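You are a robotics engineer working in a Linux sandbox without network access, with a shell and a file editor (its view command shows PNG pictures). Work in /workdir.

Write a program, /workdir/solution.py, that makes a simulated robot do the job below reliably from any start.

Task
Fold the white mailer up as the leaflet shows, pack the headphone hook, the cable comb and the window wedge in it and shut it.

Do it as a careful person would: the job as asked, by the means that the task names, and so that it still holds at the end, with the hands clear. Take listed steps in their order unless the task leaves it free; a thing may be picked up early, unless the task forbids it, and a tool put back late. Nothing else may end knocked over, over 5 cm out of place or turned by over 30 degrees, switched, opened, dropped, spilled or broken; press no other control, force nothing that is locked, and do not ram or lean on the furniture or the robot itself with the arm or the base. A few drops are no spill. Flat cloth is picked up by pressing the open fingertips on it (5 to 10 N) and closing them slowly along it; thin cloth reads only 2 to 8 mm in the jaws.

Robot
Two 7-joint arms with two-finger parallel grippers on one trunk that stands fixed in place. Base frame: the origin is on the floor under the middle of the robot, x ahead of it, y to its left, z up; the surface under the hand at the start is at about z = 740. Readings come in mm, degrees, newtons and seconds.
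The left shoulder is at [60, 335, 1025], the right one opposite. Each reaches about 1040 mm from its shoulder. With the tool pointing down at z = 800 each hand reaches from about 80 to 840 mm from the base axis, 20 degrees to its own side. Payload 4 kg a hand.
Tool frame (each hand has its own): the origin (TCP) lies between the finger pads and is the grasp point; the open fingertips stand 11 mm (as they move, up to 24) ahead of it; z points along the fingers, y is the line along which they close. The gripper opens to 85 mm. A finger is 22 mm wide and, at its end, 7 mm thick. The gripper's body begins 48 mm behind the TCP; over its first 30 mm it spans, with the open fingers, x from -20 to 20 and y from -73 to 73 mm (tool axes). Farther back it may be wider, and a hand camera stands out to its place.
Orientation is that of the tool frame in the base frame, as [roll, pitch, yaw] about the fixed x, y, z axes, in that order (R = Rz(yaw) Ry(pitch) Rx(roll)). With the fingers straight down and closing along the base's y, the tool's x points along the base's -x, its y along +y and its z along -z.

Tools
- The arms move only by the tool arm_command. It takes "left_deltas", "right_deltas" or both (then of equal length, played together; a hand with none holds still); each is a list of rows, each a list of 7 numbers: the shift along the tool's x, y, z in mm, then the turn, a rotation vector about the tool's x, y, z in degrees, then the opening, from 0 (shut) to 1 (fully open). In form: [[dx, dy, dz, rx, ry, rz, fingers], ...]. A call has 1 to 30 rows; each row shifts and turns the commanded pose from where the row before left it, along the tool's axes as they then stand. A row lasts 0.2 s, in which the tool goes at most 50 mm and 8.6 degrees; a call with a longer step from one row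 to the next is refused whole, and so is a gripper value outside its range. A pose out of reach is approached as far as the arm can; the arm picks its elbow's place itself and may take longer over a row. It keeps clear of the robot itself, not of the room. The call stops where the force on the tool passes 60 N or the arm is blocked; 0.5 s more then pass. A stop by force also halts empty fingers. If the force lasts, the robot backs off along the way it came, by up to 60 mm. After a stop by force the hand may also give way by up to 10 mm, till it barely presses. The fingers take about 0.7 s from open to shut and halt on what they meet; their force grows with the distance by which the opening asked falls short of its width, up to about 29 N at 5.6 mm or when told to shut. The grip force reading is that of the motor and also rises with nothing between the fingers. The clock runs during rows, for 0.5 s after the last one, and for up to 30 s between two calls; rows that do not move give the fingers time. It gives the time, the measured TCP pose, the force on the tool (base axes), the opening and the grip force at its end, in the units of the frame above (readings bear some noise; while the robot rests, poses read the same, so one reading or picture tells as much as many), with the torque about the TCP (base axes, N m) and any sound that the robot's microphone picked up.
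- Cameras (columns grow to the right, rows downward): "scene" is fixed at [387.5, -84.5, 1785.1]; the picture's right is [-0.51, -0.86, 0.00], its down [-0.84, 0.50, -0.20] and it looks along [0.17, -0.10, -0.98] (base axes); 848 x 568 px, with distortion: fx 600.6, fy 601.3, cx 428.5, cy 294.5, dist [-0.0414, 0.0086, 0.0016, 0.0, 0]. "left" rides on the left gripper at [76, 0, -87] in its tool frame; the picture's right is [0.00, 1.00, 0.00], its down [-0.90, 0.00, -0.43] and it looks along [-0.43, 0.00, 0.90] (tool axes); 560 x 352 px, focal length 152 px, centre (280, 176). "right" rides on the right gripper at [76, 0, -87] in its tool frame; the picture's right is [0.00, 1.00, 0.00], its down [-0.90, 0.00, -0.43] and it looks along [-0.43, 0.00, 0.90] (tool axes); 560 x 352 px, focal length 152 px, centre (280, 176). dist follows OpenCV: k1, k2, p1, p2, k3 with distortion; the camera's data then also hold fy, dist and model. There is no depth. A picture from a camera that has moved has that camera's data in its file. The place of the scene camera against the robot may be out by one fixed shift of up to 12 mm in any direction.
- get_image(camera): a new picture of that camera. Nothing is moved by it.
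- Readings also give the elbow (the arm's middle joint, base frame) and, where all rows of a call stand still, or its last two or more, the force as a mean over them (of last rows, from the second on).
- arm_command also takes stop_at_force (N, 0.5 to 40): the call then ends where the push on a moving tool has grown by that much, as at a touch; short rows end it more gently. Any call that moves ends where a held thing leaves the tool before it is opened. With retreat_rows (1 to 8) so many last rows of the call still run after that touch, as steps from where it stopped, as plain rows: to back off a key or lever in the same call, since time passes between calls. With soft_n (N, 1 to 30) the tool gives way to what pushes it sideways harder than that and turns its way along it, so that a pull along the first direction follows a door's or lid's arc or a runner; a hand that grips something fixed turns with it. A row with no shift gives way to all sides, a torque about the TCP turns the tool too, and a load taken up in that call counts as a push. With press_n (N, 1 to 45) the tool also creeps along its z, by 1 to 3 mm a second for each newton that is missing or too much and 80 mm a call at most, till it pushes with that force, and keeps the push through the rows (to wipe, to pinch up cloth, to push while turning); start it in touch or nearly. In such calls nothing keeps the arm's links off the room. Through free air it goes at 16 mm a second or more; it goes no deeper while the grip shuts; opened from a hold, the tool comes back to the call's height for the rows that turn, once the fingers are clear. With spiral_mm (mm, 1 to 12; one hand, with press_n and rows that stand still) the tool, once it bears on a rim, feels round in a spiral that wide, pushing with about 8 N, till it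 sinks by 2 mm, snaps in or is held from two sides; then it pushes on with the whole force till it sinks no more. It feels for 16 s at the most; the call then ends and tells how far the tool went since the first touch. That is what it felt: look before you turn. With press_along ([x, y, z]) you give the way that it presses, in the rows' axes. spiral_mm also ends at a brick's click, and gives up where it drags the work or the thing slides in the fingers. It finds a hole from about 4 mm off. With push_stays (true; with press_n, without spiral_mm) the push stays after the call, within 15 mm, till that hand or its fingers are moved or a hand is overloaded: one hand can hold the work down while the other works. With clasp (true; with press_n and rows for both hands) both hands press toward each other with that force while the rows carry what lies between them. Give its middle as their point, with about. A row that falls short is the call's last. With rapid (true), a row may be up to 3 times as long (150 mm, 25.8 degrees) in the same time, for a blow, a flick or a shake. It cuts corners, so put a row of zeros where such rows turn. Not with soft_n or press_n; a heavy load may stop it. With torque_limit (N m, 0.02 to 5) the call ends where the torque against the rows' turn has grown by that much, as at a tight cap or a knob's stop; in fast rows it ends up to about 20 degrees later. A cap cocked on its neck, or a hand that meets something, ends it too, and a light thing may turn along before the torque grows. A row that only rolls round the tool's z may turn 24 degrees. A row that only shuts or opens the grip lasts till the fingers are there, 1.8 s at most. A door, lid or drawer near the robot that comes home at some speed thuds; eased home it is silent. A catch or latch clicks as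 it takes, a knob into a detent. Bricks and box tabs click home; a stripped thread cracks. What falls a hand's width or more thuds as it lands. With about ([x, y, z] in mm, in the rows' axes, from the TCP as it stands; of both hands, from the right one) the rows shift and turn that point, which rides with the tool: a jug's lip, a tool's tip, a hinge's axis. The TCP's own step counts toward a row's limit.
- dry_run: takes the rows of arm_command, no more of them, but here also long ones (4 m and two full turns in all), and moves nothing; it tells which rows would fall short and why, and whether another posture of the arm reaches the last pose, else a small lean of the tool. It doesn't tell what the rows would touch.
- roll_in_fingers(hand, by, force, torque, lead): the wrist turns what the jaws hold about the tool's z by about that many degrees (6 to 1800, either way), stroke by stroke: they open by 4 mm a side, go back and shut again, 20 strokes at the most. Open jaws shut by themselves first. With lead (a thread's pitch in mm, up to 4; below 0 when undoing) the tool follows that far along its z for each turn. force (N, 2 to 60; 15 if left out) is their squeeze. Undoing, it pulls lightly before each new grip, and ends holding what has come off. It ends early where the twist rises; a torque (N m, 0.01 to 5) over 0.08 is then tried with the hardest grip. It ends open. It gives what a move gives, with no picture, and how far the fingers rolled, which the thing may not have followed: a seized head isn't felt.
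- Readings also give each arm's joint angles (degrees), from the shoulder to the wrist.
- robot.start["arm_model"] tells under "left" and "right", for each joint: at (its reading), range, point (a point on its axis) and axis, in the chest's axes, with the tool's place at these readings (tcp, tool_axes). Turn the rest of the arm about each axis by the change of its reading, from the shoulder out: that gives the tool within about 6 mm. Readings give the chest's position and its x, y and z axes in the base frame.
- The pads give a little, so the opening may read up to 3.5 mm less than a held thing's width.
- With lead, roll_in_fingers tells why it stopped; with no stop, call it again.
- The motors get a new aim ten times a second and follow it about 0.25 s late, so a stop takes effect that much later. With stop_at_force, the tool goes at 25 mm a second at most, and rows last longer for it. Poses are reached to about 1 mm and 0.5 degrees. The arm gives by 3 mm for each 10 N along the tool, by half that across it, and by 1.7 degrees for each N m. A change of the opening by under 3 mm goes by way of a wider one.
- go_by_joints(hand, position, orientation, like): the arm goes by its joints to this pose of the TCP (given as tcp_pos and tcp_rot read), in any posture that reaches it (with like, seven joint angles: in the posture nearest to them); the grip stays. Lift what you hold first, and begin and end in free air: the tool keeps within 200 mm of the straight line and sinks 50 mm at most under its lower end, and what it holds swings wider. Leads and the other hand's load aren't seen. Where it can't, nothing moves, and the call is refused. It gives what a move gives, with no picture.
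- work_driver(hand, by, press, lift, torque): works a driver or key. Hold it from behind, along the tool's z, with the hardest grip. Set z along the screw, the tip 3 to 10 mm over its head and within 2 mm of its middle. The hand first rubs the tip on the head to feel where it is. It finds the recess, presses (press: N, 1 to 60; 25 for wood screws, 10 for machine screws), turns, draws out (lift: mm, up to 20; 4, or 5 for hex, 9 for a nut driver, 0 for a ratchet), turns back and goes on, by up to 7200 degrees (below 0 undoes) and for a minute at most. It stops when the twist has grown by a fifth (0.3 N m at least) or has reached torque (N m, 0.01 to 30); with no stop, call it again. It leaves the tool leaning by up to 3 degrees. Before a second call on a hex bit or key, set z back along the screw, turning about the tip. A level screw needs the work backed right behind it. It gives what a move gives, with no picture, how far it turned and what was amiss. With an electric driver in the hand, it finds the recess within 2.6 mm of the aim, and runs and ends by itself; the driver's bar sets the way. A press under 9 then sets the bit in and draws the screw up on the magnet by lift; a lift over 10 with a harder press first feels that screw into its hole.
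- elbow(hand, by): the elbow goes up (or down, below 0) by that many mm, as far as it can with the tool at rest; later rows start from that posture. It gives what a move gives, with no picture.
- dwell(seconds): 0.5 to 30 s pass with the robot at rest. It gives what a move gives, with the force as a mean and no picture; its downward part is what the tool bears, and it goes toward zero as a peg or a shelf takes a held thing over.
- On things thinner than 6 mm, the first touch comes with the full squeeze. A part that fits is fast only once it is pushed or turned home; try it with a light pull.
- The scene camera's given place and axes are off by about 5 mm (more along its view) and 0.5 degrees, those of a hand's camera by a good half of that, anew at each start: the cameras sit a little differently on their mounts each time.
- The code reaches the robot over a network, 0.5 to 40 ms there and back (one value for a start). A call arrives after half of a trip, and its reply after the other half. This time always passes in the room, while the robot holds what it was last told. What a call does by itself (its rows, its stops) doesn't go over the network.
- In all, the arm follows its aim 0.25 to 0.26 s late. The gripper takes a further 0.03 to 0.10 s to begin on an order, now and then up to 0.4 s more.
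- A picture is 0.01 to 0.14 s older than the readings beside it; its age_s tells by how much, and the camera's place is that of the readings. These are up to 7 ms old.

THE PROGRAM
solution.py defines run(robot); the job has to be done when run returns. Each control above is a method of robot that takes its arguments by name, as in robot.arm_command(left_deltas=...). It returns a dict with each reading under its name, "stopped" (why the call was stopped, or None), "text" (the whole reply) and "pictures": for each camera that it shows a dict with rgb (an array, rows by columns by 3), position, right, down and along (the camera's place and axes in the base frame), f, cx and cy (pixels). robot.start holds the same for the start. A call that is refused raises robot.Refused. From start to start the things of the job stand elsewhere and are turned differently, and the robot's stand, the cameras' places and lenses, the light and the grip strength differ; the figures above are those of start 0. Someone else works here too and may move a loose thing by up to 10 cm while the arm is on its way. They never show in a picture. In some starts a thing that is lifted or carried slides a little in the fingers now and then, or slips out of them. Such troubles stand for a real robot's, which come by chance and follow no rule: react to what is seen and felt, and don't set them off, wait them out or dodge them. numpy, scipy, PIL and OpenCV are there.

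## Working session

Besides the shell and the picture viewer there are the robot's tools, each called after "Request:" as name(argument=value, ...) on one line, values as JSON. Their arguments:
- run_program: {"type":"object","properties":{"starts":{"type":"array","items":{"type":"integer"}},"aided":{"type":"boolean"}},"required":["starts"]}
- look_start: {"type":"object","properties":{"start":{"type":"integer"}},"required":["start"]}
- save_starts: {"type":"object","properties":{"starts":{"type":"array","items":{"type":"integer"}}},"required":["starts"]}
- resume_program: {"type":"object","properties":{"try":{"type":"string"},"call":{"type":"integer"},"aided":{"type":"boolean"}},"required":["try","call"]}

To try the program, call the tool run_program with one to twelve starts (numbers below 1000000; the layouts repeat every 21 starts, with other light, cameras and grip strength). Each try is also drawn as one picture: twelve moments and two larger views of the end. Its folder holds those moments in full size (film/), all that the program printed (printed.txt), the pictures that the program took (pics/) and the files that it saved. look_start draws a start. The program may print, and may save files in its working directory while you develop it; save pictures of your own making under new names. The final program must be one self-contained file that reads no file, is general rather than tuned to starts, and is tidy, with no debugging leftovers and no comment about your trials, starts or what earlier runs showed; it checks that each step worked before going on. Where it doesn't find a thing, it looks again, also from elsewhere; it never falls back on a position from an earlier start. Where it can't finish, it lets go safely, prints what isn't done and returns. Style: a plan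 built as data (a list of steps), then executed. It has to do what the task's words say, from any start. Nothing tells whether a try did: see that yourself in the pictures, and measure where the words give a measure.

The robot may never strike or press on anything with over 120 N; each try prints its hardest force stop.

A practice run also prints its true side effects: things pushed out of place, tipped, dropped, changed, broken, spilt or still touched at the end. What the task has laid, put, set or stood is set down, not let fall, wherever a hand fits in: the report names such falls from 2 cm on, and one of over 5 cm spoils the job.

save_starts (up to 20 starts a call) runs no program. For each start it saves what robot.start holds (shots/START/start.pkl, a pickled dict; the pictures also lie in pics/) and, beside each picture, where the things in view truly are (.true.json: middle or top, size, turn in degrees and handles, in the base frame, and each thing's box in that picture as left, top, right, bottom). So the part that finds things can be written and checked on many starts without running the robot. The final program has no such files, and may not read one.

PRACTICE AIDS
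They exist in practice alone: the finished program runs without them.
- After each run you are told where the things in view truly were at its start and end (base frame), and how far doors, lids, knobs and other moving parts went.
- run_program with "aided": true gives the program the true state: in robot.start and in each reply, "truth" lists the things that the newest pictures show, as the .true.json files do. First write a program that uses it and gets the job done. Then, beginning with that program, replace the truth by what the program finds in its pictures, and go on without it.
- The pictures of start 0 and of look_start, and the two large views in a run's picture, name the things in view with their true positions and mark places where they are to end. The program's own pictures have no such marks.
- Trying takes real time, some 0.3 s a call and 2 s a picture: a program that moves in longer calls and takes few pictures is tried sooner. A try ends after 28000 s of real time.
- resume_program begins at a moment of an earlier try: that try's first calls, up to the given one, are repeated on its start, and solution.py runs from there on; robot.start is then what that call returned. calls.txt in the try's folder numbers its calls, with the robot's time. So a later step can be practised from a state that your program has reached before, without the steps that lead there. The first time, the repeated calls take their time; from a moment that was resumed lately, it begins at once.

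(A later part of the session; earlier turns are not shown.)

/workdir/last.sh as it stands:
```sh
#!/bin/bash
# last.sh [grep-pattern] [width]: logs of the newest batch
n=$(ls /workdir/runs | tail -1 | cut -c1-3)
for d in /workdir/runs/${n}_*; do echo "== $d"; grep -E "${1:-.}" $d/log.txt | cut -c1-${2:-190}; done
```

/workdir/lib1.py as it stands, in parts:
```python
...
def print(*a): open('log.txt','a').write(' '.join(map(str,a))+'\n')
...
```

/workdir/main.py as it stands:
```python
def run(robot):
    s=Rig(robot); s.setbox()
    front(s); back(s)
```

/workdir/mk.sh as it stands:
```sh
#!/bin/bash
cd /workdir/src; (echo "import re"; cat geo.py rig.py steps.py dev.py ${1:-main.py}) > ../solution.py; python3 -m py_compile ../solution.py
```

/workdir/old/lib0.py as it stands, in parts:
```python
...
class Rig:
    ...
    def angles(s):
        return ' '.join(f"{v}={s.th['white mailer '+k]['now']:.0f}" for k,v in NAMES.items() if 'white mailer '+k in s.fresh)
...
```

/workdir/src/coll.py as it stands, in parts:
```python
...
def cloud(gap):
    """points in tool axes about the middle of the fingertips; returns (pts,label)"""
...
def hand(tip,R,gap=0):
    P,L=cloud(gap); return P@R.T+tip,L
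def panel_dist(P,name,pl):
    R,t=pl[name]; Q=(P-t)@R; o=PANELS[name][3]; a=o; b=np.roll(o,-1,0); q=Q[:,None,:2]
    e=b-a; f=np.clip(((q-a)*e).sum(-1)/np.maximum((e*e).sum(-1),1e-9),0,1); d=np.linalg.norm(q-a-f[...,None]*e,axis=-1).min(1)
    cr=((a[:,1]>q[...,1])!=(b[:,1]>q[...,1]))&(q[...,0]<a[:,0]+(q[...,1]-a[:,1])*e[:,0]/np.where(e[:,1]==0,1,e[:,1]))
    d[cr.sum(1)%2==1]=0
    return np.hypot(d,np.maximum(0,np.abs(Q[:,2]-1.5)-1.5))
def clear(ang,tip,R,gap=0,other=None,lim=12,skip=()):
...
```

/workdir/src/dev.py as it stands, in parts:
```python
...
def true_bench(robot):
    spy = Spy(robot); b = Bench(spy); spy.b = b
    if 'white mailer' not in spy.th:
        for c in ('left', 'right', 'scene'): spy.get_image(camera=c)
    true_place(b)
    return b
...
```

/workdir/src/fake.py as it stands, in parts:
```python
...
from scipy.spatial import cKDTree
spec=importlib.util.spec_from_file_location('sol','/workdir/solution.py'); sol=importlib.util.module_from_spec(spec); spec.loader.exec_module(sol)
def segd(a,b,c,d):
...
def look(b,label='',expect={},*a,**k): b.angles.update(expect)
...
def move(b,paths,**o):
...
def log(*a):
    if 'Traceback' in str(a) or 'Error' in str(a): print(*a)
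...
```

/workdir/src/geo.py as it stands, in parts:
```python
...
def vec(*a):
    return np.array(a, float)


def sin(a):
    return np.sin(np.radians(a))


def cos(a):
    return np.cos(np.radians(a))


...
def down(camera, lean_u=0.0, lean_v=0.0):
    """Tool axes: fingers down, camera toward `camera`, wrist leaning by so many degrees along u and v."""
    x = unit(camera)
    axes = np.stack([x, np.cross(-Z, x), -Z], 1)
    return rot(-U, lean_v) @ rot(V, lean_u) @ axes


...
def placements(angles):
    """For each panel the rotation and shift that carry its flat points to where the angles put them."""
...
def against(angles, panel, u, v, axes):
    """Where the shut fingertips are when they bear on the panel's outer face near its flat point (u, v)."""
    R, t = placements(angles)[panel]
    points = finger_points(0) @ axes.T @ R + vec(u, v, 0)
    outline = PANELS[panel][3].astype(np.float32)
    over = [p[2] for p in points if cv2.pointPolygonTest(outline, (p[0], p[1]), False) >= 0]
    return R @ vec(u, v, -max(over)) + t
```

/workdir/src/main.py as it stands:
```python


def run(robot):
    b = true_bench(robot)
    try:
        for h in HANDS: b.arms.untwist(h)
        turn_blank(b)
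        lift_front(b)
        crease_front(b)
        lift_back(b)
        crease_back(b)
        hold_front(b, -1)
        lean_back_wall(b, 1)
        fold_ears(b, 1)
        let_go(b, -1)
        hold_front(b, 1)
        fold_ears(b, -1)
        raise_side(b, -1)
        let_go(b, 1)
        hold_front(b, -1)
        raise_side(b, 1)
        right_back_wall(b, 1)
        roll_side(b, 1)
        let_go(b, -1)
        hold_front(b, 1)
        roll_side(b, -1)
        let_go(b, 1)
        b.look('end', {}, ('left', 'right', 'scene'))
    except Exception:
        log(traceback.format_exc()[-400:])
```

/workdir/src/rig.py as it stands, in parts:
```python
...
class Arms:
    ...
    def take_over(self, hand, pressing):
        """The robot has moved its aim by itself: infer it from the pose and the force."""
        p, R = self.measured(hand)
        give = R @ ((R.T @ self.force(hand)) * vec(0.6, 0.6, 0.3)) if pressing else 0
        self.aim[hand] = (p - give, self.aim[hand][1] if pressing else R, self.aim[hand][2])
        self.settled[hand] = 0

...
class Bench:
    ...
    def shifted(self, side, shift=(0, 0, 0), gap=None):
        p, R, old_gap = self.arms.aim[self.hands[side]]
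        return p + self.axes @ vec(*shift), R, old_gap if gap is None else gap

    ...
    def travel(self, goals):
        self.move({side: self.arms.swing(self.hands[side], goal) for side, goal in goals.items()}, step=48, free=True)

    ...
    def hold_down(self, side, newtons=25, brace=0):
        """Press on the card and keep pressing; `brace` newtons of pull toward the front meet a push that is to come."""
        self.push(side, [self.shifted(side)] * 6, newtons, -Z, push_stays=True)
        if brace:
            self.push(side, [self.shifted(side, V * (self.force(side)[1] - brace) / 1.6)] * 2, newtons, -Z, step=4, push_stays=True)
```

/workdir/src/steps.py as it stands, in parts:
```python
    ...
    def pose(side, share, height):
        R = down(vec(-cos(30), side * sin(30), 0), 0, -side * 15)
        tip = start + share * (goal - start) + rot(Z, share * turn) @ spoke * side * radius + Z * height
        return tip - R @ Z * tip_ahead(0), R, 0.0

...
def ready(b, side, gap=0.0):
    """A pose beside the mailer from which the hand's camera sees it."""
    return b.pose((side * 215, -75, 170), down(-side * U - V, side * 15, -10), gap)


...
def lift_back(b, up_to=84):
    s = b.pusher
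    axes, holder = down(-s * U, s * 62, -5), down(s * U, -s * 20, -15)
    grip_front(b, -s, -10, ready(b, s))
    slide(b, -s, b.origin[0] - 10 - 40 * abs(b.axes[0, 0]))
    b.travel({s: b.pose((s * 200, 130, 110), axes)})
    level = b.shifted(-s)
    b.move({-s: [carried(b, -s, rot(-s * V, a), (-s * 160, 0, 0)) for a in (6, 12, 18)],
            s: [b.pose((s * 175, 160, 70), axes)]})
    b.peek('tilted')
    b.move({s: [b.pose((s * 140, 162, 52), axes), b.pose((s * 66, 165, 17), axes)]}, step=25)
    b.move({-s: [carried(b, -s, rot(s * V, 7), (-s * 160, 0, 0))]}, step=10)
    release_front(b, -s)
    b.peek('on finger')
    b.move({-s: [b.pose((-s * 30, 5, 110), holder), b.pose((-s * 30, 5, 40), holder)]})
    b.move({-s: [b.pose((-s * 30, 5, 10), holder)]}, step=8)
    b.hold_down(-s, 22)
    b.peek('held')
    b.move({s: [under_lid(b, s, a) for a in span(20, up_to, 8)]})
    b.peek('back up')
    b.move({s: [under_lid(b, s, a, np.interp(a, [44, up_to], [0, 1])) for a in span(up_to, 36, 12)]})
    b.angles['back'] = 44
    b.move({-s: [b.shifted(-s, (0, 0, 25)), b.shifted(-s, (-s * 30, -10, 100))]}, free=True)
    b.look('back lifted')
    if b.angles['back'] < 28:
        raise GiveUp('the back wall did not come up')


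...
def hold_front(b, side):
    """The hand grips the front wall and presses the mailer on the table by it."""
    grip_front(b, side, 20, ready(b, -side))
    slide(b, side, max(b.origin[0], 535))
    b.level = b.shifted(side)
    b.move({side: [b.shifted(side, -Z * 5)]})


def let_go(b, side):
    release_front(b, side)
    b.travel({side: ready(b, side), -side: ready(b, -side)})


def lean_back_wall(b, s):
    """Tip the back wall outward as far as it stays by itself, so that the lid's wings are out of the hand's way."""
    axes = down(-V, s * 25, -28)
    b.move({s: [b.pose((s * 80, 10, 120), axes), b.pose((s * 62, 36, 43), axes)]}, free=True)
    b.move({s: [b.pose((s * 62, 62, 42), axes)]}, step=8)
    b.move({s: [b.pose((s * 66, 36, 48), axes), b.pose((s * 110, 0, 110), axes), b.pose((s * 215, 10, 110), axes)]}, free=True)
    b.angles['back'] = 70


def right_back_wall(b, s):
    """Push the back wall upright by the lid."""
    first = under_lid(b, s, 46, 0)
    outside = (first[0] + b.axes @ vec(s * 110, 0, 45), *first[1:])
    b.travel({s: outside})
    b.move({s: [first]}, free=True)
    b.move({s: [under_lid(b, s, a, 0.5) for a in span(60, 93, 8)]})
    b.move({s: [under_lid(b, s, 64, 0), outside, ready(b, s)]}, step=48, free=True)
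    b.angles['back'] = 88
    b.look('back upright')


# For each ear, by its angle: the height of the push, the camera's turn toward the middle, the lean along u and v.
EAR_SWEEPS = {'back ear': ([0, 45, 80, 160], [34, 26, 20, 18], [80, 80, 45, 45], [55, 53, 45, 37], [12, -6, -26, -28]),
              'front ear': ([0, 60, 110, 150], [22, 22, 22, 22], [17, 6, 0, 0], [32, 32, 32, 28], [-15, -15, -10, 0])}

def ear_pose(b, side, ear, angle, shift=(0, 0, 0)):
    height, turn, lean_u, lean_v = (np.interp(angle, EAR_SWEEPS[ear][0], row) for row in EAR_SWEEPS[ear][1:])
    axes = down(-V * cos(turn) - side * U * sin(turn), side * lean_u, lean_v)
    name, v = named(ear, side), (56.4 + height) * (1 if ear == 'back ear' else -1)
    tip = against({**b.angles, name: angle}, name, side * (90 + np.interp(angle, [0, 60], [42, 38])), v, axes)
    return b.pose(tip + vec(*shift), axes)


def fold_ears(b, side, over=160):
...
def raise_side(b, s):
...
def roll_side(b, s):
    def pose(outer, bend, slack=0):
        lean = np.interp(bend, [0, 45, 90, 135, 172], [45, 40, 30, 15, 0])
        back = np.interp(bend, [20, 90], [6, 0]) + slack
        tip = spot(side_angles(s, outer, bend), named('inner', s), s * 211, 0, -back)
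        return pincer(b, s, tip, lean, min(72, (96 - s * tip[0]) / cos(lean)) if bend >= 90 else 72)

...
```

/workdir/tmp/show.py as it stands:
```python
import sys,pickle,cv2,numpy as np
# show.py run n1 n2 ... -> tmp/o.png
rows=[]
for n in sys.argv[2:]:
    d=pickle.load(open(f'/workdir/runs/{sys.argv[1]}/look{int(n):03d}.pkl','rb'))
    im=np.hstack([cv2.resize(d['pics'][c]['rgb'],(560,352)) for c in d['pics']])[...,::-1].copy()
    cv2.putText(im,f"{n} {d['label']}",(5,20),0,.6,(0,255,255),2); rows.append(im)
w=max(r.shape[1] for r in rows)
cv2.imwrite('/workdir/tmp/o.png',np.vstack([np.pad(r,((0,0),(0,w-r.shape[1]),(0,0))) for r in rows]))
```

```bash
cd /workdir; ./last.sh 'LOOK|roll_side|Error|ound' 180
```

```text
== /workdir/runs/032_start14
8 LOOK back ear over F=92 B=105 L=2 oL=2 wL=4 beR=30 oR=-7 tR=4 wR=5 | [558.0, 9.0, 744.0] -88.0 2  ?beL (43s)
15 LOOK front ear over F=90 B=85 beL=-11 oL=2 feR=150 beR=13 | [562.0, -4.0, 745.0] -90.0 2  ? (68s)
20 LOOK ears done F=90 B=85 L=8 beL=-11 oL=2 wL=4 feR=85 | [563.0, -4.0, 745.0] -90.0 2  ?beR (76s)
27 LOOK slid F=90 B=84 L=8 feR=85 beR=13 | [563.0, -5.0, 741.0] -90.0 0  ?beL (88s)
33 LOOK back ear over F=92 B=101 L=8 beL=24 oL=-3 tL=2 wL=4 feR=85 | [555.0, -38.0, 743.0] -89.0 1  ?beR (111s)
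40 LOOK front ear over F=88 B=87 L=8 beL=8 oL=-2 wL=4 feR=85 | [563.0, -28.0, 744.0] -90.0 2  ?beR (134s)
45 LOOK ears done F=88 B=87 L=8 wL=4 feR=85 beR=11 | [563.0, -28.0, 744.0] -90.0 2  ?beL (141s)
50 LOOK raised F=88 B=82 L=8 feR=85 beR=11 oR=4 tR=4 | [564.0, -31.0, 770.0] -90.0 11  ?beL (151s)
56 LOOK side up F=90 B=74 L=8 beL=8 tL=33 wL=4 feR=85 beR=12 oR=4 | [563.0, -28.0, 749.0] -90.0 4  ? (170s)
60 LOOK side done F=90 B=74 L=8 feR=85 beR=12 oR=4 | [563.0, -28.0, 748.0] -90.0 4  ?beL (180s)
68 LOOK slid F=90 B=75 L=8 beL=8 tL=31 wL=4 feR=85 beR=12 | [563.0, -16.0, 742.0] -90.0 0  ? (196s)
74 LOOK raised F=90 B=75 L=8 beL=8 oL=3 tL=31 wL=4 feR=85 | [563.0, -11.0, 759.0] -90.0 7  ?beR (207s)
80 LOOK side up F=90 B=48 beL=8 tL=31 feR=90 beR=92 oR=90 tR=15 iR=11 | [564.0, -15.0, 741.0] -90.0 0  ?L (226s)
84 LOOK side done F=90 B=62 L=8 beL=8 tL=31 wL=4 feR=85 oR=43 | [564.0, -15.0, 741.0] -90.0 0  ?beR (237s)
90 LOOK back upright F=90 B=82 L=11 beL=8 tL=31 wL=4 feR=84 beR=54 | [564.0, -15.0, 741.0] -90.0 0  ?oR (256s)
91 roll_side t=231 |+ [259.3 1.2 85.8] e[ 0.4 1.3 -0.7] F[-0.1 0.3 -1. ] g72
92 roll_side t=232 |+ [219.7 -0.7 41.1] e[ 0.8 -0.7 -0.4] F[-0.6 -0.5 0.1] g72
93 roll_side t=235 |+ [67.2 -0. 51.4] e[-0.1 0. 0.2] F[-0.7 0.7 0. ] g66
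95 LOOK flat on top F=90 B=81 L=11 tL=31 feR=84 beR=51 oR=15 tR=11 iR=10 | [564.0, -14.0, 741.0] -90.0 0  ?beL (271s)
96 roll_side t=237 |+ [75.1 0.5 23.8] e[ 0. 0.4 -0.2] F[ 0.5 -1.1 -1.2] g43
98 LOOK half down F=90 B=81 L=11 tL=31 feR=85 beR=51 oR=15 tR=11 iR=10 | [564.0, -14.0, 742.0] -90.0 0  ?beL (277s)
99 roll_side t=239 |+ [91.1 -0.7 16.3] e[ 0.6 -0.7 -0.3] F[ 0.5 0.6 -0.1] g11
101 LOOK down F=90 B=81 beL=8 tL=31 feR=85 beR=51 oR=15 tR=11 iR=10 | [564.0, -14.0, 742.0] -90.0 0  ?L (283s)
102 roll_side t=241 |+ [91.1 -1.1 16.5] e[ 0.6 -1.1 -0.3] F[-1.6 0.6 -0.4] g3
104 LOOK squeezed F=90 B=81 beL=8 tL=31 feR=88 beR=51 oR=15 tR=11 iR=10 | [564.0, -15.0, 742.0] -90.0 0  ?L (288s)
105 roll_side t=242 |+ [92. -1.1 17.7] e[ 1.6 -0.9 -0.2] F[ 0.2 -0.3 0.2] g35
106 roll_side t=245 |+ [216.4 -75.5 171.1] e[ 1.3 -0.6 1.1] F[0.3 1.5 0.1] g0
108 LOOK rolled F=90 B=81 L=11 beL=8 tL=31 wL=4 feR=85 beR=51 iR=10 | [564.0, -15.0, 741.0] -90.0 0  ?oR,tR (296s)
111 LOOK end F=90 B=81 L=11 beL=8 tL=31 wL=4 feR=85 iR=10 | [564.0, -15.0, 741.0] -90.0 0  ?beR,oR,tR (299s)
```

```bash
cd /workdir; sed -n 1,16p runs/032_start14/log.txt | cut -c1-180; python3 tmp/show.py 032_start14 8
```

```text
1 lean_back_wa t=103 |+ [59.8 34.3 43.1] e[-2. -1.5 0.1] F[ 0.9 -0.6 0.4] g0
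2 lean_back_wa t=104 |+ [62.4 62.9 42.9] e[0.4 0.8 0.9] F[-0.5 -0.8 0.1] g0
3 lean_back_wa t=107 |+ [216.4 10.5 109.2] e[ 1.4 0.5 -0.8] F[-0.6 -0.1 -0.9] g0
4 fold_ears t=111 |+ [129.6 102.3 26. ] e[ 0.8 0.9 -0.4] F[ 0.1 0.7 -0.4] g0
5 fold_ears t=116 |+ [73.4 56.4 35.5] e[16.3 12.9 9.2] F[23.4 11.5 10.1] g0
6 fold_ears t=118 |+ [72.9 56.4 35.4] e[15.8 12.9 9.1] F[22.8 11. 11.9] g0 |- [-53.1 -62.6 21.3] e[-9.9 -6. -2.1] F[-17.5 -10.5 6.4] g4
8 LOOK back ear over F=92 B=105 L=2 oL=2 wL=4 beR=30 oR=-7 tR=4 wR=5 | [558.0, 9.0, 744.0] -88.0 2  ?beL (43s)
9 fold_ears t=120 |+ [104.8 31.2 35.1] e[-1.9 1.3 2.5] F[0.5 4.1 1.5] g0
10 fold_ears t=121 |+ [150.4 29.7 66.9] e[-1.2 -0. -0.7] F[-0.2 0.1 -1.1] g0
11 fold_ears t=123 |+ [130.1 -85.5 24. ] e[-1.8 -2.5 0.5] F[-1.3 -0.9 -0.2] g0
12 fold_ears t=127 |+ [ 59. -31.8 23.5] e[ 0.2 -1. 0. ] F[ 0.4 1. -0.4] g0
13 fold_ears t=130 |+ [ 59. -31.8 23.5] e[ 0.2 -1. 0. ] F[-0.7 0.8 0.2] g0 |- [-42.1 -57.2 21.7] e[ 0.7 -1. -1.9] F[-0.2 -1.6 -0.4] g3
15 LOOK front ear over F=90 B=85 beL=-11 oL=2 feR=150 beR=13 | [562.0, -4.0, 745.0] -90.0 2  ? (68s)
16 fold_ears t=132 |+ [101.5 -20.9 23.6] e[-1.6 -0.8 0.1] F[-0.5 -0.9 -0.4] g0
17 fold_ears t=133 |+ [145.2 -21.6 59.1] e[-2.9 -1.5 0.6] F[0.5 0.9 0. ] g0
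18 fold_ears t=134 |+ [165.5 -22.1 129.3] e[-1.9 -1.6 0.6] F[ 0.9 0.1 -0.3] g0
```

View /workdir/tmp/o.png

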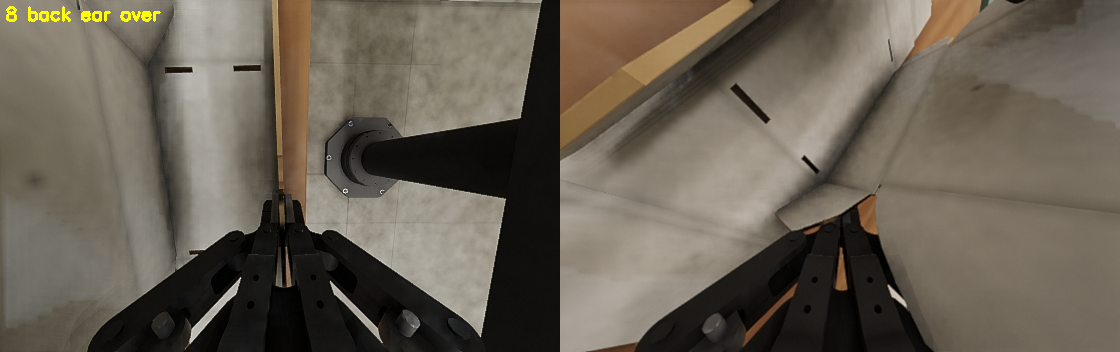

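```bash
cd /workdir/src; cat > t1.py <<'EOF'
from coll import *
import itertools,sys
hold=hand(vec(-42,-56.4,26),down(U,-20),0)[0]; T=cKDTree(hold)
P0,L0=cloud(0); P0,L0=P0[::4],L0[::4]; keep=P0[:,2]>-260; P0,L0=P0[keep],L0[keep]
def score(a,psi,lu,lv,h=16,L=11,B=82):
    R=down(-V*cos(psi)-U*sin(psi),lu,lv); worst=(99,'')
    base={'front':90,'back':B,'lid':L,'back ear R':a}
    tip=against(base,'back ear R',90+np.interp(a,[0,60],[43,40]),56.4+h,R); P=P0@R.T+tip; nonpad=L0!='pad'
    for bb in (78,88):
      pl=placements({**base,'back':bb,'wing R':4})
      for n in ('wing R','lid'):
        d=panel_dist(P,n,pl); worst=min(worst,(d.min(),n+'/'+L0[d.argmin()]))
    pl=placements(base)
    for n in ('front','front ear R'):
        d=panel_dist(P,n,pl); worst=min(worst,(d.min()+2,n+'/'+L0[d.argmin()]))
    d=panel_dist(P[nonpad],'back ear R',pl); worst=min(worst,(d.min()*2+2,'ear'))
    worst=min(worst,(P[nonpad,2].min(),'table'),((P[:,2].min()-3)*5,'floor'),(T.query(P,distance_upper_bound=50)[0].min()-8,'holder'))
    return worst
def one(x):
    a,L=x
    r=sorted(((score(a,*c,L=L),c) for c in itertools.product((-15,15,45,70,90),(25,35,45,55,62),(-40,-28,-16,-4,8,20))),reverse=True)
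    return f'L{L} {a} '+' | '.join(f'{c} {s[0]:.0f} {s[1]}' for s,c in r[:5])
if __name__=='__main__':
  from multiprocessing import Pool
  for o in Pool(2).imap(one,[(a,L) for L in (11,0) for a in (-11,20,50,80,110,135,160)]): print(o)
EOF
OMP_NUM_THREADS=1 python3 t1.py
```

```text
L11 -11 (15, 35, 20) 11 ear | (15, 45, 20) 10 ear | (90, 55, 20) 10 ear | (70, 62, 20) 9 ear | (90, 55, 8) 9 floor
L11 20 (15, 45, 20) 19 wing R/link | (45, 45, 8) 17 ear | (70, 62, 20) 17 table | (45, 55, 20) 16 table | (70, 55, -4) 16 ear
L11 50 (90, 55, -16) 20 table | (70, 55, -4) 20 table | (90, 62, -4) 20 table | (70, 62, 20) 19 table | (45, 55, 20) 19 table
L11 80 (90, 55, -16) 22 table | (-15, 55, -4) 20 table | (15, 45, -28) 19 ear | (70, 62, 8) 18 wing R/cam | (-15, 55, -16) 18 table
L11 110 (15, 45, -28) 19 front ear R/base | (-15, 55, -16) 18 table | (15, 55, -16) 18 wing R/link | (-15, 35, -28) 17 front ear R/base | (15, 35, -28) 16 ear
L11 135 (-15, 25, -28) 16 front ear R/base | (15, 25, -28) 15 front ear R/base | (15, 35, -28) 15 front ear R/cam | (-15, 55, -16) 12 wing R/base | (-15, 35, -28) 10 front ear R/cam
L11 160 (15, 25, -28) 11 front ear R/cam | (45, 45, -40) 9 front ear R/cam | (45, 35, -40) 8 front ear R/base | (15, 35, -40) 8 front ear R/cam | (15, 25, -40) 6 front ear R/base
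L0 -11 (15, 35, 20) 11 ear | (15, 45, 20) 10 ear | (90, 55, 20) 10 ear | (70, 62, 20) 9 ear | (90, 55, 8) 9 floor
L0 20 (45, 45, 8) 17 ear | (70, 62, 20) 17 table | (45, 55, 20) 16 table | (70, 55, -4) 16 ear | (70, 62, 8) 15 table
L0 50 (70, 55, 8) 22 table | (90, 55, -4) 21 wing R/cam | (90, 55, -16) 20 table | (70, 55, -4) 20 table | (90, 62, -4) 20 table
L0 80 (90, 55, -16) 22 table | (90, 55, -4) 22 wing R/cam | (90, 62, -4) 22 table | (70, 62, 8) 20 table | (70, 55, 8) 20 wing R/link
L0 110 (-15, 45, -16) 22 wing R/base | (-15, 55, -4) 20 table | (15, 45, -16) 19 ear | (15, 45, -28) 19 front ear R/base | (-15, 55, -16) 18 table
L0 135 (-15, 25, -16) 17 wing R/base | (45, 45, -28) 16 front ear R/link | (-15, 45, -16) 16 wing R/base | (-15, 25, -28) 16 front ear R/base | (15, 55, -16) 15 wing R/base
L0 160 (15, 25, -28) 11 front ear R/cam | (45, 25, -28) 11 lid/link | (45, 35, -28) 10 lid/link | (70, 45, -40) 9 wing R/link | (45, 45, -40) 9 front ear R/cam
```

```bash
cd /workdir/src; cat > t1.py <<'EOF'
from coll import *
import itertools,sys
HR=down(U,-22); hold=hand(vec(-45,4,11),HR,80)[0]; T=cKDTree(hold)
P0,L0=cloud(0); P0,L0=P0[::4],L0[::4]; keep=P0[:,2]>-260; P0,L0=P0[keep],L0[keep]
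def score(a,psi,lu,lv,h=24,L=11,B=66):
    R=down(-V*cos(psi)-U*sin(psi),lu,lv); worst=(99,'')
    base={'front':76,'back':B,'lid':L,'back ear R':a}
    tip=against(base,'back ear R',90+np.interp(a,[0,60],[43,40]),56.4+h,R); P=P0@R.T+tip; nonpad=L0!='pad'
    for bb in (62,70):
      pl=placements({**base,'back':bb,'wing R':4})
      for n in ('wing R','lid'):
        d=panel_dist(P,n,pl); worst=min(worst,(d.min(),n+'/'+L0[d.argmin()]))
    pl=placements(base)
    for n in ('front','front ear R'):
        d=panel_dist(P,n,pl); worst=min(worst,(d.min()+2,n+'/'+L0[d.argmin()]))
    d=panel_dist(P[nonpad],'back ear R',pl); worst=min(worst,(d.min()*2+4,'ear'))
    worst=min(worst,(P[nonpad,2].min(),'table'),((P[:,2].min()-3)*5,'floor'),(T.query(P,distance_upper_bound=50)[0].min()-8,'holder'))
    return worst
def one(a):
    r=sorted(((score(a,*c,h=np.interp(a,[0,50],[32,22])),c) for c in itertools.product((-10,15,45,70,90),(25,35,45,55,62),(-28,-16,-4,8,20))),reverse=True)
    return f'{a} '+' | '.join(f'{c} {s[0]:.0f} {s[1]}' for s,c in r[:8])
if __name__=='__main__':
  for B in (60,64,68,72): print(B,clear({'front':B+8,'back':B,'lid':11},vec(-45,4,11),HR,80,lim=6))
  from multiprocessing import Pool
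  for o in Pool(2).imap(one,(-11,20,50,80,110,135,160)): print(o)
EOF
OMP_NUM_THREADS=1 python3 t1.py
```

```text
60 floor/pad:4 front/link:6 back/link:5
64 floor/pad:4 front/link:3 back/link:2
68 floor/pad:4 front/link:0 back/pad:6 back/link:0 lid/link:2 front ear L/link:3 back ear L/link:4 wing L/link:3
72 floor/pad:4 front/link:0 back/pad:6 back/link:0 lid/link:0 front ear L/link:3 back ear L/link:4 wing L/link:0
-11 (45, 62, 20) 13 table | (90, 62, 20) 11 ear | (45, 55, 20) 11 ear | (15, 55, 20) 11 ear | (-10, 55, 20) 10 ear | (45, 62, 8) 10 ear | (90, 55, 20) 10 ear | (45, 55, 8) 10 ear
20 (70, 62, 8) 22 ear | (45, 55, 20) 21 ear | (70, 62, 20) 21 ear | (45, 62, 20) 20 table | (70, 62, -4) 20 ear | (90, 62, -16) 19 ear | (90, 62, -4) 19 ear | (45, 62, 8) 19 table
50 (70, 62, 20) 30 table | (70, 62, 8) 29 table | (90, 62, -4) 29 ear | (70, 55, 8) 28 wing R/link | (90, 62, 8) 27 ear | (70, 55, -4) 27 ear | (90, 55, -16) 26 ear | (90, 62, -16) 26 table
80 (90, 55, -28) 31 table | (90, 45, -28) 31 ear | (90, 62, -16) 30 wing R/link | (70, 55, -28) 27 table | (15, 55, -16) 27 ear | (70, 55, -16) 27 wing R/link | (70, 62, -16) 27 table | (90, 62, -4) 27 wing R/link
110 (-10, 55, -16) 33 front ear R/cam | (15, 55, -16) 31 ear | (45, 45, -28) 30 ear | (-10, 45, -16) 27 ear | (45, 35, -28) 26 ear | (45, 55, -28) 26 table | (-10, 55, -4) 25 wing R/base | (15, 45, -16) 25 ear
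135 (45, 45, -28) 29 wing R/link | (45, 35, -28) 28 ear | (-10, 35, -16) 28 wing R/base | (15, 35, -16) 26 ear | (15, 55, -16) 25 front ear R/cam | (15, 45, -16) 25 wing R/base | (-10, 25, -16) 25 holder | (45, 25, -28) 24 ear
160 (45, 35, -28) 22 lid/link | (45, 45, -28) 20 wing R/link | (15, 35, -16) 19 wing R/base | (-10, 35, -16) 18 front ear R/cam | (45, 55, -28) 17 wing R/link | (45, 25, -28) 16 holder | (15, 55, -16) 14 front ear R/cam | (70, 35, -28) 14 wing R/link
```

```bash
cd /workdir/src; cat > t2.py <<'EOF'
from t1 import *
for nm,st,rows in (('old',[0,60,110,150],([17,6,0,0],[45,45,35,30],[0,-3,-12,-20],[20]*4)),('A',[0,40,80,160],([15]*4,[55,55,53,35],[18,6,-14,-20],[28,24,20,20])),('B',[0,40,80,160],([45]*4,[58,58,50,38],[18,6,-22,-28],[28,24,20,20])),('C',[0,40,80,160],([30]*4,[57,57,52,36],[18,6,-18,-24],[28,24,20,20]))):
  print(nm,' '.join(f'{a}:{s[0]:.0f}{s[1]}' for a in (-11,0,20,40,60,80,100,120,140,160) for s in [score(a,*[np.interp(a,st,x) for x in rows])]))
EOF
OMP_NUM_THREADS=1 python3 t2.py
```

```text
old -11:-11floor 0:4ear 20:4ear 40:10ear 60:16ear 80:16ear 100:16ear 120:22ear 140:25front ear R/cam 160:12front ear R/cam
A -11:6ear 0:11ear 20:12ear 40:15ear 60:22wing R/link 80:26ear 100:25ear 120:27ear 140:24front ear R/cam 160:19front ear R/cam
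B -11:11ear 0:15ear 20:21ear 40:25ear 60:22ear 80:26ear 100:29ear 120:29ear 140:28wing R/link 160:22lid/link
C -11:10ear 0:14ear 20:18ear 40:19ear 60:20ear 80:27ear 100:27ear 120:28ear 140:29front ear R/cam 160:23front/cam
```

```bash
cd /workdir; python3 - <<'EOF'
s=open('/workdir/src/steps.py').read()
a=s.index("def lean_back_wall"); z=s.index("def right_back_wall")
s=s[:a]+'''def spread_walls(b, s):
    """The open hand presses on the floor; its knuckles keep the front and back walls, and so the wings, leaning outward."""
    axes = down(-s * U, s * 22)
    b.travel({s: b.pose((s * 45, -25, 115), axes, 80), -s: ready(b, -s)})
    b.move({s: [b.pose((s * 45, 4, 95), axes, 80), b.pose((s * 45, 4, 16), axes, 80)]}, step=25, free=True)
    b.hold_down(s, 16)
    b.angles.update(front=min(b.angles['front'], 75), back=66)
    b.look('spread')


def lift_off(b, s):
    b.move({s: [b.shifted(s, Z * 20), b.shifted(s, (s * 10, -4, 85)), b.shifted(s, (s * 20, -35, 115))]}, free=True)
    b.travel({s: ready(b, s), -s: ready(b, -s)})


'''+s[z:]
a=s.index("EAR_SWEEPS = {"); z=s.index("def ear_pose")
s=s[:a]+'''EAR_SWEEPS = {'back ear': ([0, 40, 80, 160], [28, 24, 20, 20], [30] * 4, [57, 57, 52, 36], [18, 6, -18, -24]),
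              'front ear': ([0, 60, 110, 150], [24, 22, 22, 22], [17, 6, 0, 0], [32, 32, 32, 28], [-28, -20, -10, 0])}


'''+s[z:]
open('/workdir/src/steps.py','w').write(s)
body='''        spread_walls(b, -1)
        fold_ears(b, 1)
        lift_off(b, -1)
        spread_walls(b, 1)
        fold_ears(b, -1)
        lift_off(b, 1)
        hold_front(b, 1)
        raise_side(b, -1)
        let_go(b, 1)
        hold_front(b, -1)
        raise_side(b, 1)
        right_back_wall(b, 1)
        roll_side(b, 1)
'''
m=open('/workdir/src/main.py').read()
a=m.index("        hold_front(b, -1)"); z=m.index("        roll_side(b, 1)\n")+len("        roll_side(b, 1)\n")
open('/workdir/src/main.py','w').write(m[:a]+body+m[z:])
open('/workdir/src/m2.py','w').write('''

def run(robot):
    b = true_bench(robot)
    try:
        b.arms.take_over('right', False); b.arms.take_over('left', False)
        b.angles.update({'front': 72, 'back': 84, 'lid': 11, 'back ear R': -11, 'back ear L': -11})
'''+body+'''        b.look('end', {}, ('left', 'right', 'scene'))
    except Exception:
        log(traceback.format_exc()[-400:])
''')
EOF
./mk.sh; cd src; C=1 OMP_NUM_THREADS=1 python3 -u fake.py 9 14; cd ..; ./mk.sh m2.py
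```

```text
   spread_walls@467 card 3 l:link/tuck 12/13 
   spread_walls@468 card 0 l:link/lid 2/9 
   spread_walls@468 card 1 r:link/front 8/9 
   right_back_wall@484 card 0 r:link/wing R 7/8 
   right_back_wall@486 card 0 r:pad/lid 2/30 
   roll_side@576  HANDS 8 cam-link 3/17
   roll_side@576  HANDS 8 link-cam 2/17
9 t=236  [fold_ears: short=-66(r@511) joint=0(r4@511)] [roll_side: joint=3(l7@564)]
14 t=233  [fold_ears: joint=1(l7@512)] [roll_side: joint=0(l7@564)]
```

```bash
cd /workdir; sed -i 's/    slide(b, -s, b.origin\[0\] - 10 - 40 \* abs(b.axes\[0, 0\]))/    slide(b, -s, np.clip(545, b.origin[0] - 70, b.origin[0] - 10 - 40 * abs(b.axes[0, 0])))/' src/steps.py; ./mk.sh; cp solution.py /tmp/solfull.py; sed -i "s#'/workdir/solution.py'#os.environ.get('SOL','/workdir/solution.py')#" src/fake.py; (cd src; SOL=/tmp/solfull.py OMP_NUM_THREADS=1 timeout 500 python3 -u fake.py > /tmp/fake.txt 2>&1 &) ; ./mk.sh m2.py
```

```text
(no output)
```

Request:
resume_program(try="028_start14", call=65, aided=true)

```text
start 14: the program ran to its end; ended at 240 s after 107 calls; force stops 1, the hardest at 61 N; side effects: od mailer front is still touched; od mailer right side is still touched; od mailer right roll is still touched; od mailer right inner is still touched; picture: runs/033_start14/film.png
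truly, at the start (base frame, mm): white mailer middle [574.0, -22.0, 741.0], turned -93.0 degrees; headphone hook middle [887.0, -226.0, 748.0], turned 110.0 degrees; white mailer inside top [578.0, -23.0, 743.0], turned -93.0 degrees; cable comb middle [852.0, 176.0, 748.0], turned -141.0 degrees; window wedge middle [709.0, -256.0, 748.0], turned -105.0 degrees; white mailer right inner wall middle [564.0, -216.0, 741.0], turned to 0.0 degrees (shut 90.0, open 0.0); white mailer right wall top middle [566.0, -182.0, 741.0], turned to 0.0 degrees (shut 90.0, open 0.0); white mailer left inner wall middle [585.0, 171.0, 741.0], turned to 0.0 degrees (shut 90.0, open 0.0); white mailer left wall top middle [583.0, 137.0, 741.0], turned to 0.0 degrees (shut 90.0, open 0.0); white mailer left front ear middle [494.0, 97.0, 741.0], turned to -0.0 degrees (shut 90.0, open 0.0); white mailer left outer wall middle [581.0, 102.0, 741.0], turned to -0.0 degrees (shut 90.0, open 0.0); white mailer right outer wall middle [567.0, -147.0, 741.0], turned to -0.0 degrees (shut 90.0, open 0.0); white mailer right front ear middle [481.0, -132.0, 741.0], turned to -0.0 degrees (shut 90.0, open 0.0); white mailer right back ear middle [655.0, -142.0, 741.0], turned to 0.0 degrees (shut 90.0, open 0.0); white mailer left back ear middle [667.0, 88.0, 741.0], turned to 0.0 degrees (shut 90.0, open 0.0); white mailer front wall middle [487.0, -18.0, 741.0], turned to -0.0 degrees (shut 90.0, open 0.0)
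truly, at the end (base frame, mm): white mailer middle [570.0, -13.0, 741.0], turned -90.0 degrees; headphone hook middle [887.0, -226.0, 748.0], turned 110.0 degrees; white mailer inside top [574.0, -13.0, 743.0], turned -90.0 degrees; cable comb middle [852.0, 176.0, 748.0], turned -141.0 degrees; window wedge middle [709.0, -256.0, 748.0], turned -105.0 degrees; white mailer right inner wall middle [570.0, -106.0, 842.0], turned to -0.6 degrees (shut 90.0, open 0.0); white mailer right wall top middle [570.0, -105.0, 808.0], turned to -0.6 degrees (shut 90.0, open 0.0); white mailer left front ear middle [537.0, 77.0, 772.0], turned to 91.0 degrees (shut 90.0, open 0.0); white mailer front wall middle [513.0, -13.0, 773.0], turned to 89.5 degrees (shut 90.0, open 0.0); white mailer right outer wall middle [570.0, -106.0, 773.0], turned to 90.4 degrees (shut 90.0, open 0.0); white mailer right back ear middle [606.0, -102.0, 775.0], turned to 90.0 degrees (shut 90.0, open 0.0); white mailer right front ear middle [538.0, -102.0, 772.0], turned to 92.5 degrees (shut 90.0, open 0.0); white mailer right lid wing middle [633.0, -117.0, 859.0], turned to -1.1 degrees (shut 90.0, open 0.0); white mailer left outer wall middle [569.0, 102.0, 765.0], turned to 46.9 degrees (shut 90.0, open 0.0); white mailer lid middle [631.0, -12.0, 859.0], turned to 11.5 degrees (shut 90.0, open 0.0); white mailer left back ear middle [605.0, 77.0, 775.0], turned to 91.0 degrees (shut 90.0, open 0.0)
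truly, parts that move: white mailer right inner wall turns from 90 (shut) to 0 (open) degrees: 0 at the start, -13.6 to 12.4 on the way, -0.6 at the end; white mailer right wall top turns from 90 (shut) to 0 (open) degrees: 0 at the start, -2.4 to 14 on the way, -0.6 at the end; white mailer left inner wall turns from 90 (shut) to 0 (open) degrees: 0 at the start, 0 to 12.6 on the way, 1.3 at the end; white mailer left wall top turns from 90 (shut) to 0 (open) degrees: 0 at the start, 0 to 14.4 on the way, 1.2 at the end; white mailer left front ear turns from 90 (shut) to 0 (open) degrees: -0 at the start, -1 to 162.6 on the way, 91 at the end; white mailer left outer wall turns from 90 (shut) to 0 (open) degrees: -0 at the start, -0.1 to 90.4 on the way, 46.9 at the end; white mailer right outer wall turns from 90 (shut) to 0 (open) degrees: -0 at the start, -0 to 91.1 on the way, 90.4 at the end; white mailer right front ear turns from 90 (shut) to 0 (open) degrees: -0 at the start, -0.8 to 162.3 on the way, 92.5 at the end
```

```bash
cd /workdir; ./last.sh 'LOOK|roll_side|Error|ound' 180; cat /tmp/fake.txt
```

```text
== /workdir/runs/033_start14
5 LOOK spread F=65 B=71 L=11 beL=-11 wL=4 | [566.0, -29.0, 741.0] -94.0 0  ?beR (9s)
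10 LOOK back ear over F=65 B=68 beL=-11 beR=157 | [566.0, -29.0, 741.0] -94.0 0  ?L (25s)
17 LOOK front ear over F=66 B=68 L=11 beL=-11 feR=162 beR=88 | [566.0, -30.0, 741.0] -94.0 0  ? (46s)
22 LOOK ears done F=66 B=68 L=11 beL=-11 wL=4 feR=91 beR=88 | [566.0, -30.0, 741.0] -94.0 0  ? (55s)
30 LOOK spread F=66 B=64 L=11 beL=-11 feR=91 beR=88 | [567.0, -30.0, 741.0] -94.0 0  ? (71s)
35 LOOK back ear over F=66 B=63 L=11 beL=161 wL=4 feR=91 beR=88 | [567.0, -30.0, 741.0] -94.0 0  ? (90s)
42 LOOK front ear over F=70 B=64 L=11 feL=162 beL=91 feR=91 beR=88 | [567.0, -30.0, 741.0] -94.0 0  ? (111s)
47 LOOK ears done F=70 B=64 L=11 feL=91 beL=91 feR=91 beR=88 | [567.0, -30.0, 741.0] -94.0 0  ? (120s)
56 LOOK slid F=90 B=69 L=10 feL=91 beL=91 feR=91 beR=88 | [568.0, -17.0, 742.0] -90.0 0  ? (145s)
62 LOOK raised F=90 B=70 feL=91 feR=91 beR=88 oR=8 tR=2 | [567.0, -19.0, 762.0] -90.0 11  ?L,beL (161s)
68 LOOK side up F=90 feL=91 beL=91 oL=90 tL=14 iL=13 wL=4 feR=91 beR=88 | [568.0, -17.0, 741.0] -90.0 0  ?B,L (184s)
72 LOOK side done F=90 B=70 L=10 feL=91 feR=91 beR=88 | [568.0, -17.0, 741.0] -90.0 0  ?beL,oL (202s)
79 LOOK slid F=90 B=71 L=10 feL=91 beL=91 oL=47 wL=4 feR=91 beR=88 | [568.0, -15.0, 742.0] -90.0 0  ? (223s)
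85 LOOK raised F=88 B=72 feL=91 beL=91 oL=47 feR=91 | [566.0, -14.0, 760.0] -90.0 11  ?L,beR (246s)
91 LOOK side up F=90 feL=91 beL=91 oL=47 feR=91 beR=91 oR=90 tR=14 iR=12 | [567.0, -14.0, 741.0] -90.0 0  ?B,L (280s)
95 LOOK side done F=90 B=73 L=10 feL=91 beL=91 oL=47 wL=4 feR=91 | [568.0, -14.0, 742.0] -90.0 0  ?beR,oR (296s)
101 LOOK back upright F=90 B=89 L=12 feL=91 beL=91 oL=47 wL=4 feR=91 | [567.0, -14.0, 741.0] -90.0 0  ?beR,oR (333s)
102 roll_side t=234 |+ [253.8 0.2 94.7] e[0.3 0.3 0.3] F[ 0.4 -0.3 -0.3] g72
103 roll_side t=235 |+ [213. -1.3 48.2] e[-0.6 -1.2 -1.1] F[-0.2 0.1 -0.3] g72
104 roll_side t=239 |+ [70.3 4.3 76.7] e[ 2.5 4.1 25.6] F[10.4 -7.5 46.4] g66
106 LOOK flat on top F=89 L=12 feL=91 beL=91 oL=47 feR=111 beR=96 oR=91 tR=-2 iR=-14 | [569.0, -13.0, 741.0] -90.0 0  ?B (359s)
107 roll_side t=240 |+ [65.9 7. 71.6] e[-7.6 7.4 44.8] F[ 0.9 -0.9 4.6] g56 stops so far: 1, the hardest at 61 N stopped in row 5 (right hand): the force on the tool passed its lim
0 t=236  [fold_ears: short=-97(l@511) joint=0(r4@511)] [roll_side: joint=0(l7@564)]
1 t=234  [fold_ears: joint=2(l4@511)] [roll_side: joint=0(r7@564)]
2 t=236  [fold_ears: short=-66(l@511) joint=0(r4@511)] [roll_side: joint=0(l7@564)]
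3 t=236  [fold_ears: short=-250(l@511) joint=0(r4@511)] [roll_side: joint=3(l7@564)]
4 t=233  [fold_ears: joint=0(l7@512)] [roll_side: joint=0(l7@564)]
5 t=233  [fold_ears: joint=0(l7@512)] [roll_side: joint=0(l7@564)]
6 t=236  [fold_ears: short=-184(l@511) joint=0(r4@511)] [roll_side: joint=1(l7@564)]
7 t=234  [fold_ears: joint=3(r4@511)] [roll_side: joint=0(l7@564)]
8 t=259  [fold_ears: short=-78(r@511) joint=0(r4@511)] [roll_side: joint=0(r7@564)]
9 t=236  [fold_ears: short=-66(r@511) joint=0(r4@511)] [roll_side: joint=3(l7@564)]
10 t=237  [fold_ears: short=-111(l@511) joint=0(r4@511)] [roll_side: joint=0(l7@564)]
11 t=233  [fold_ears: joint=2(l7@512)] [roll_side: joint=0(l7@564)]
12 t=236  [fold_ears: short=-291(l@511) joint=0(r4@511)] [roll_side: joint=3(l7@564)]
13 t=236  [fold_ears: short=-124(r@511) joint=0(r4@511)] [roll_side: joint=0(r7@564)]
14 t=233  [fold_ears: joint=1(l7@512)] [roll_side: joint=0(l7@564)]
15 t=233  [fold_ears: joint=0(l7@512)] [roll_side: joint=0(l7@564)]
16 t=233  [fold_ears: joint=4(r4@511)] [roll_side: joint=0(l7@564)]
17 t=234  [fold_ears: joint=4(r4@511)] [roll_side: joint=0(l7@564)]
18 t=236  [fold_ears: short=-111(r@511) joint=0(r4@511)] [roll_side: joint=0(l7@564)]
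19 t=236  [fold_ears: short=-226(r@511) joint=0(r4@511)] [roll_side: joint=4(r7@564)]
20 t=235  [fold_ears: joint=0(r4@511)] [roll_side: joint=0(l7@564)]
```

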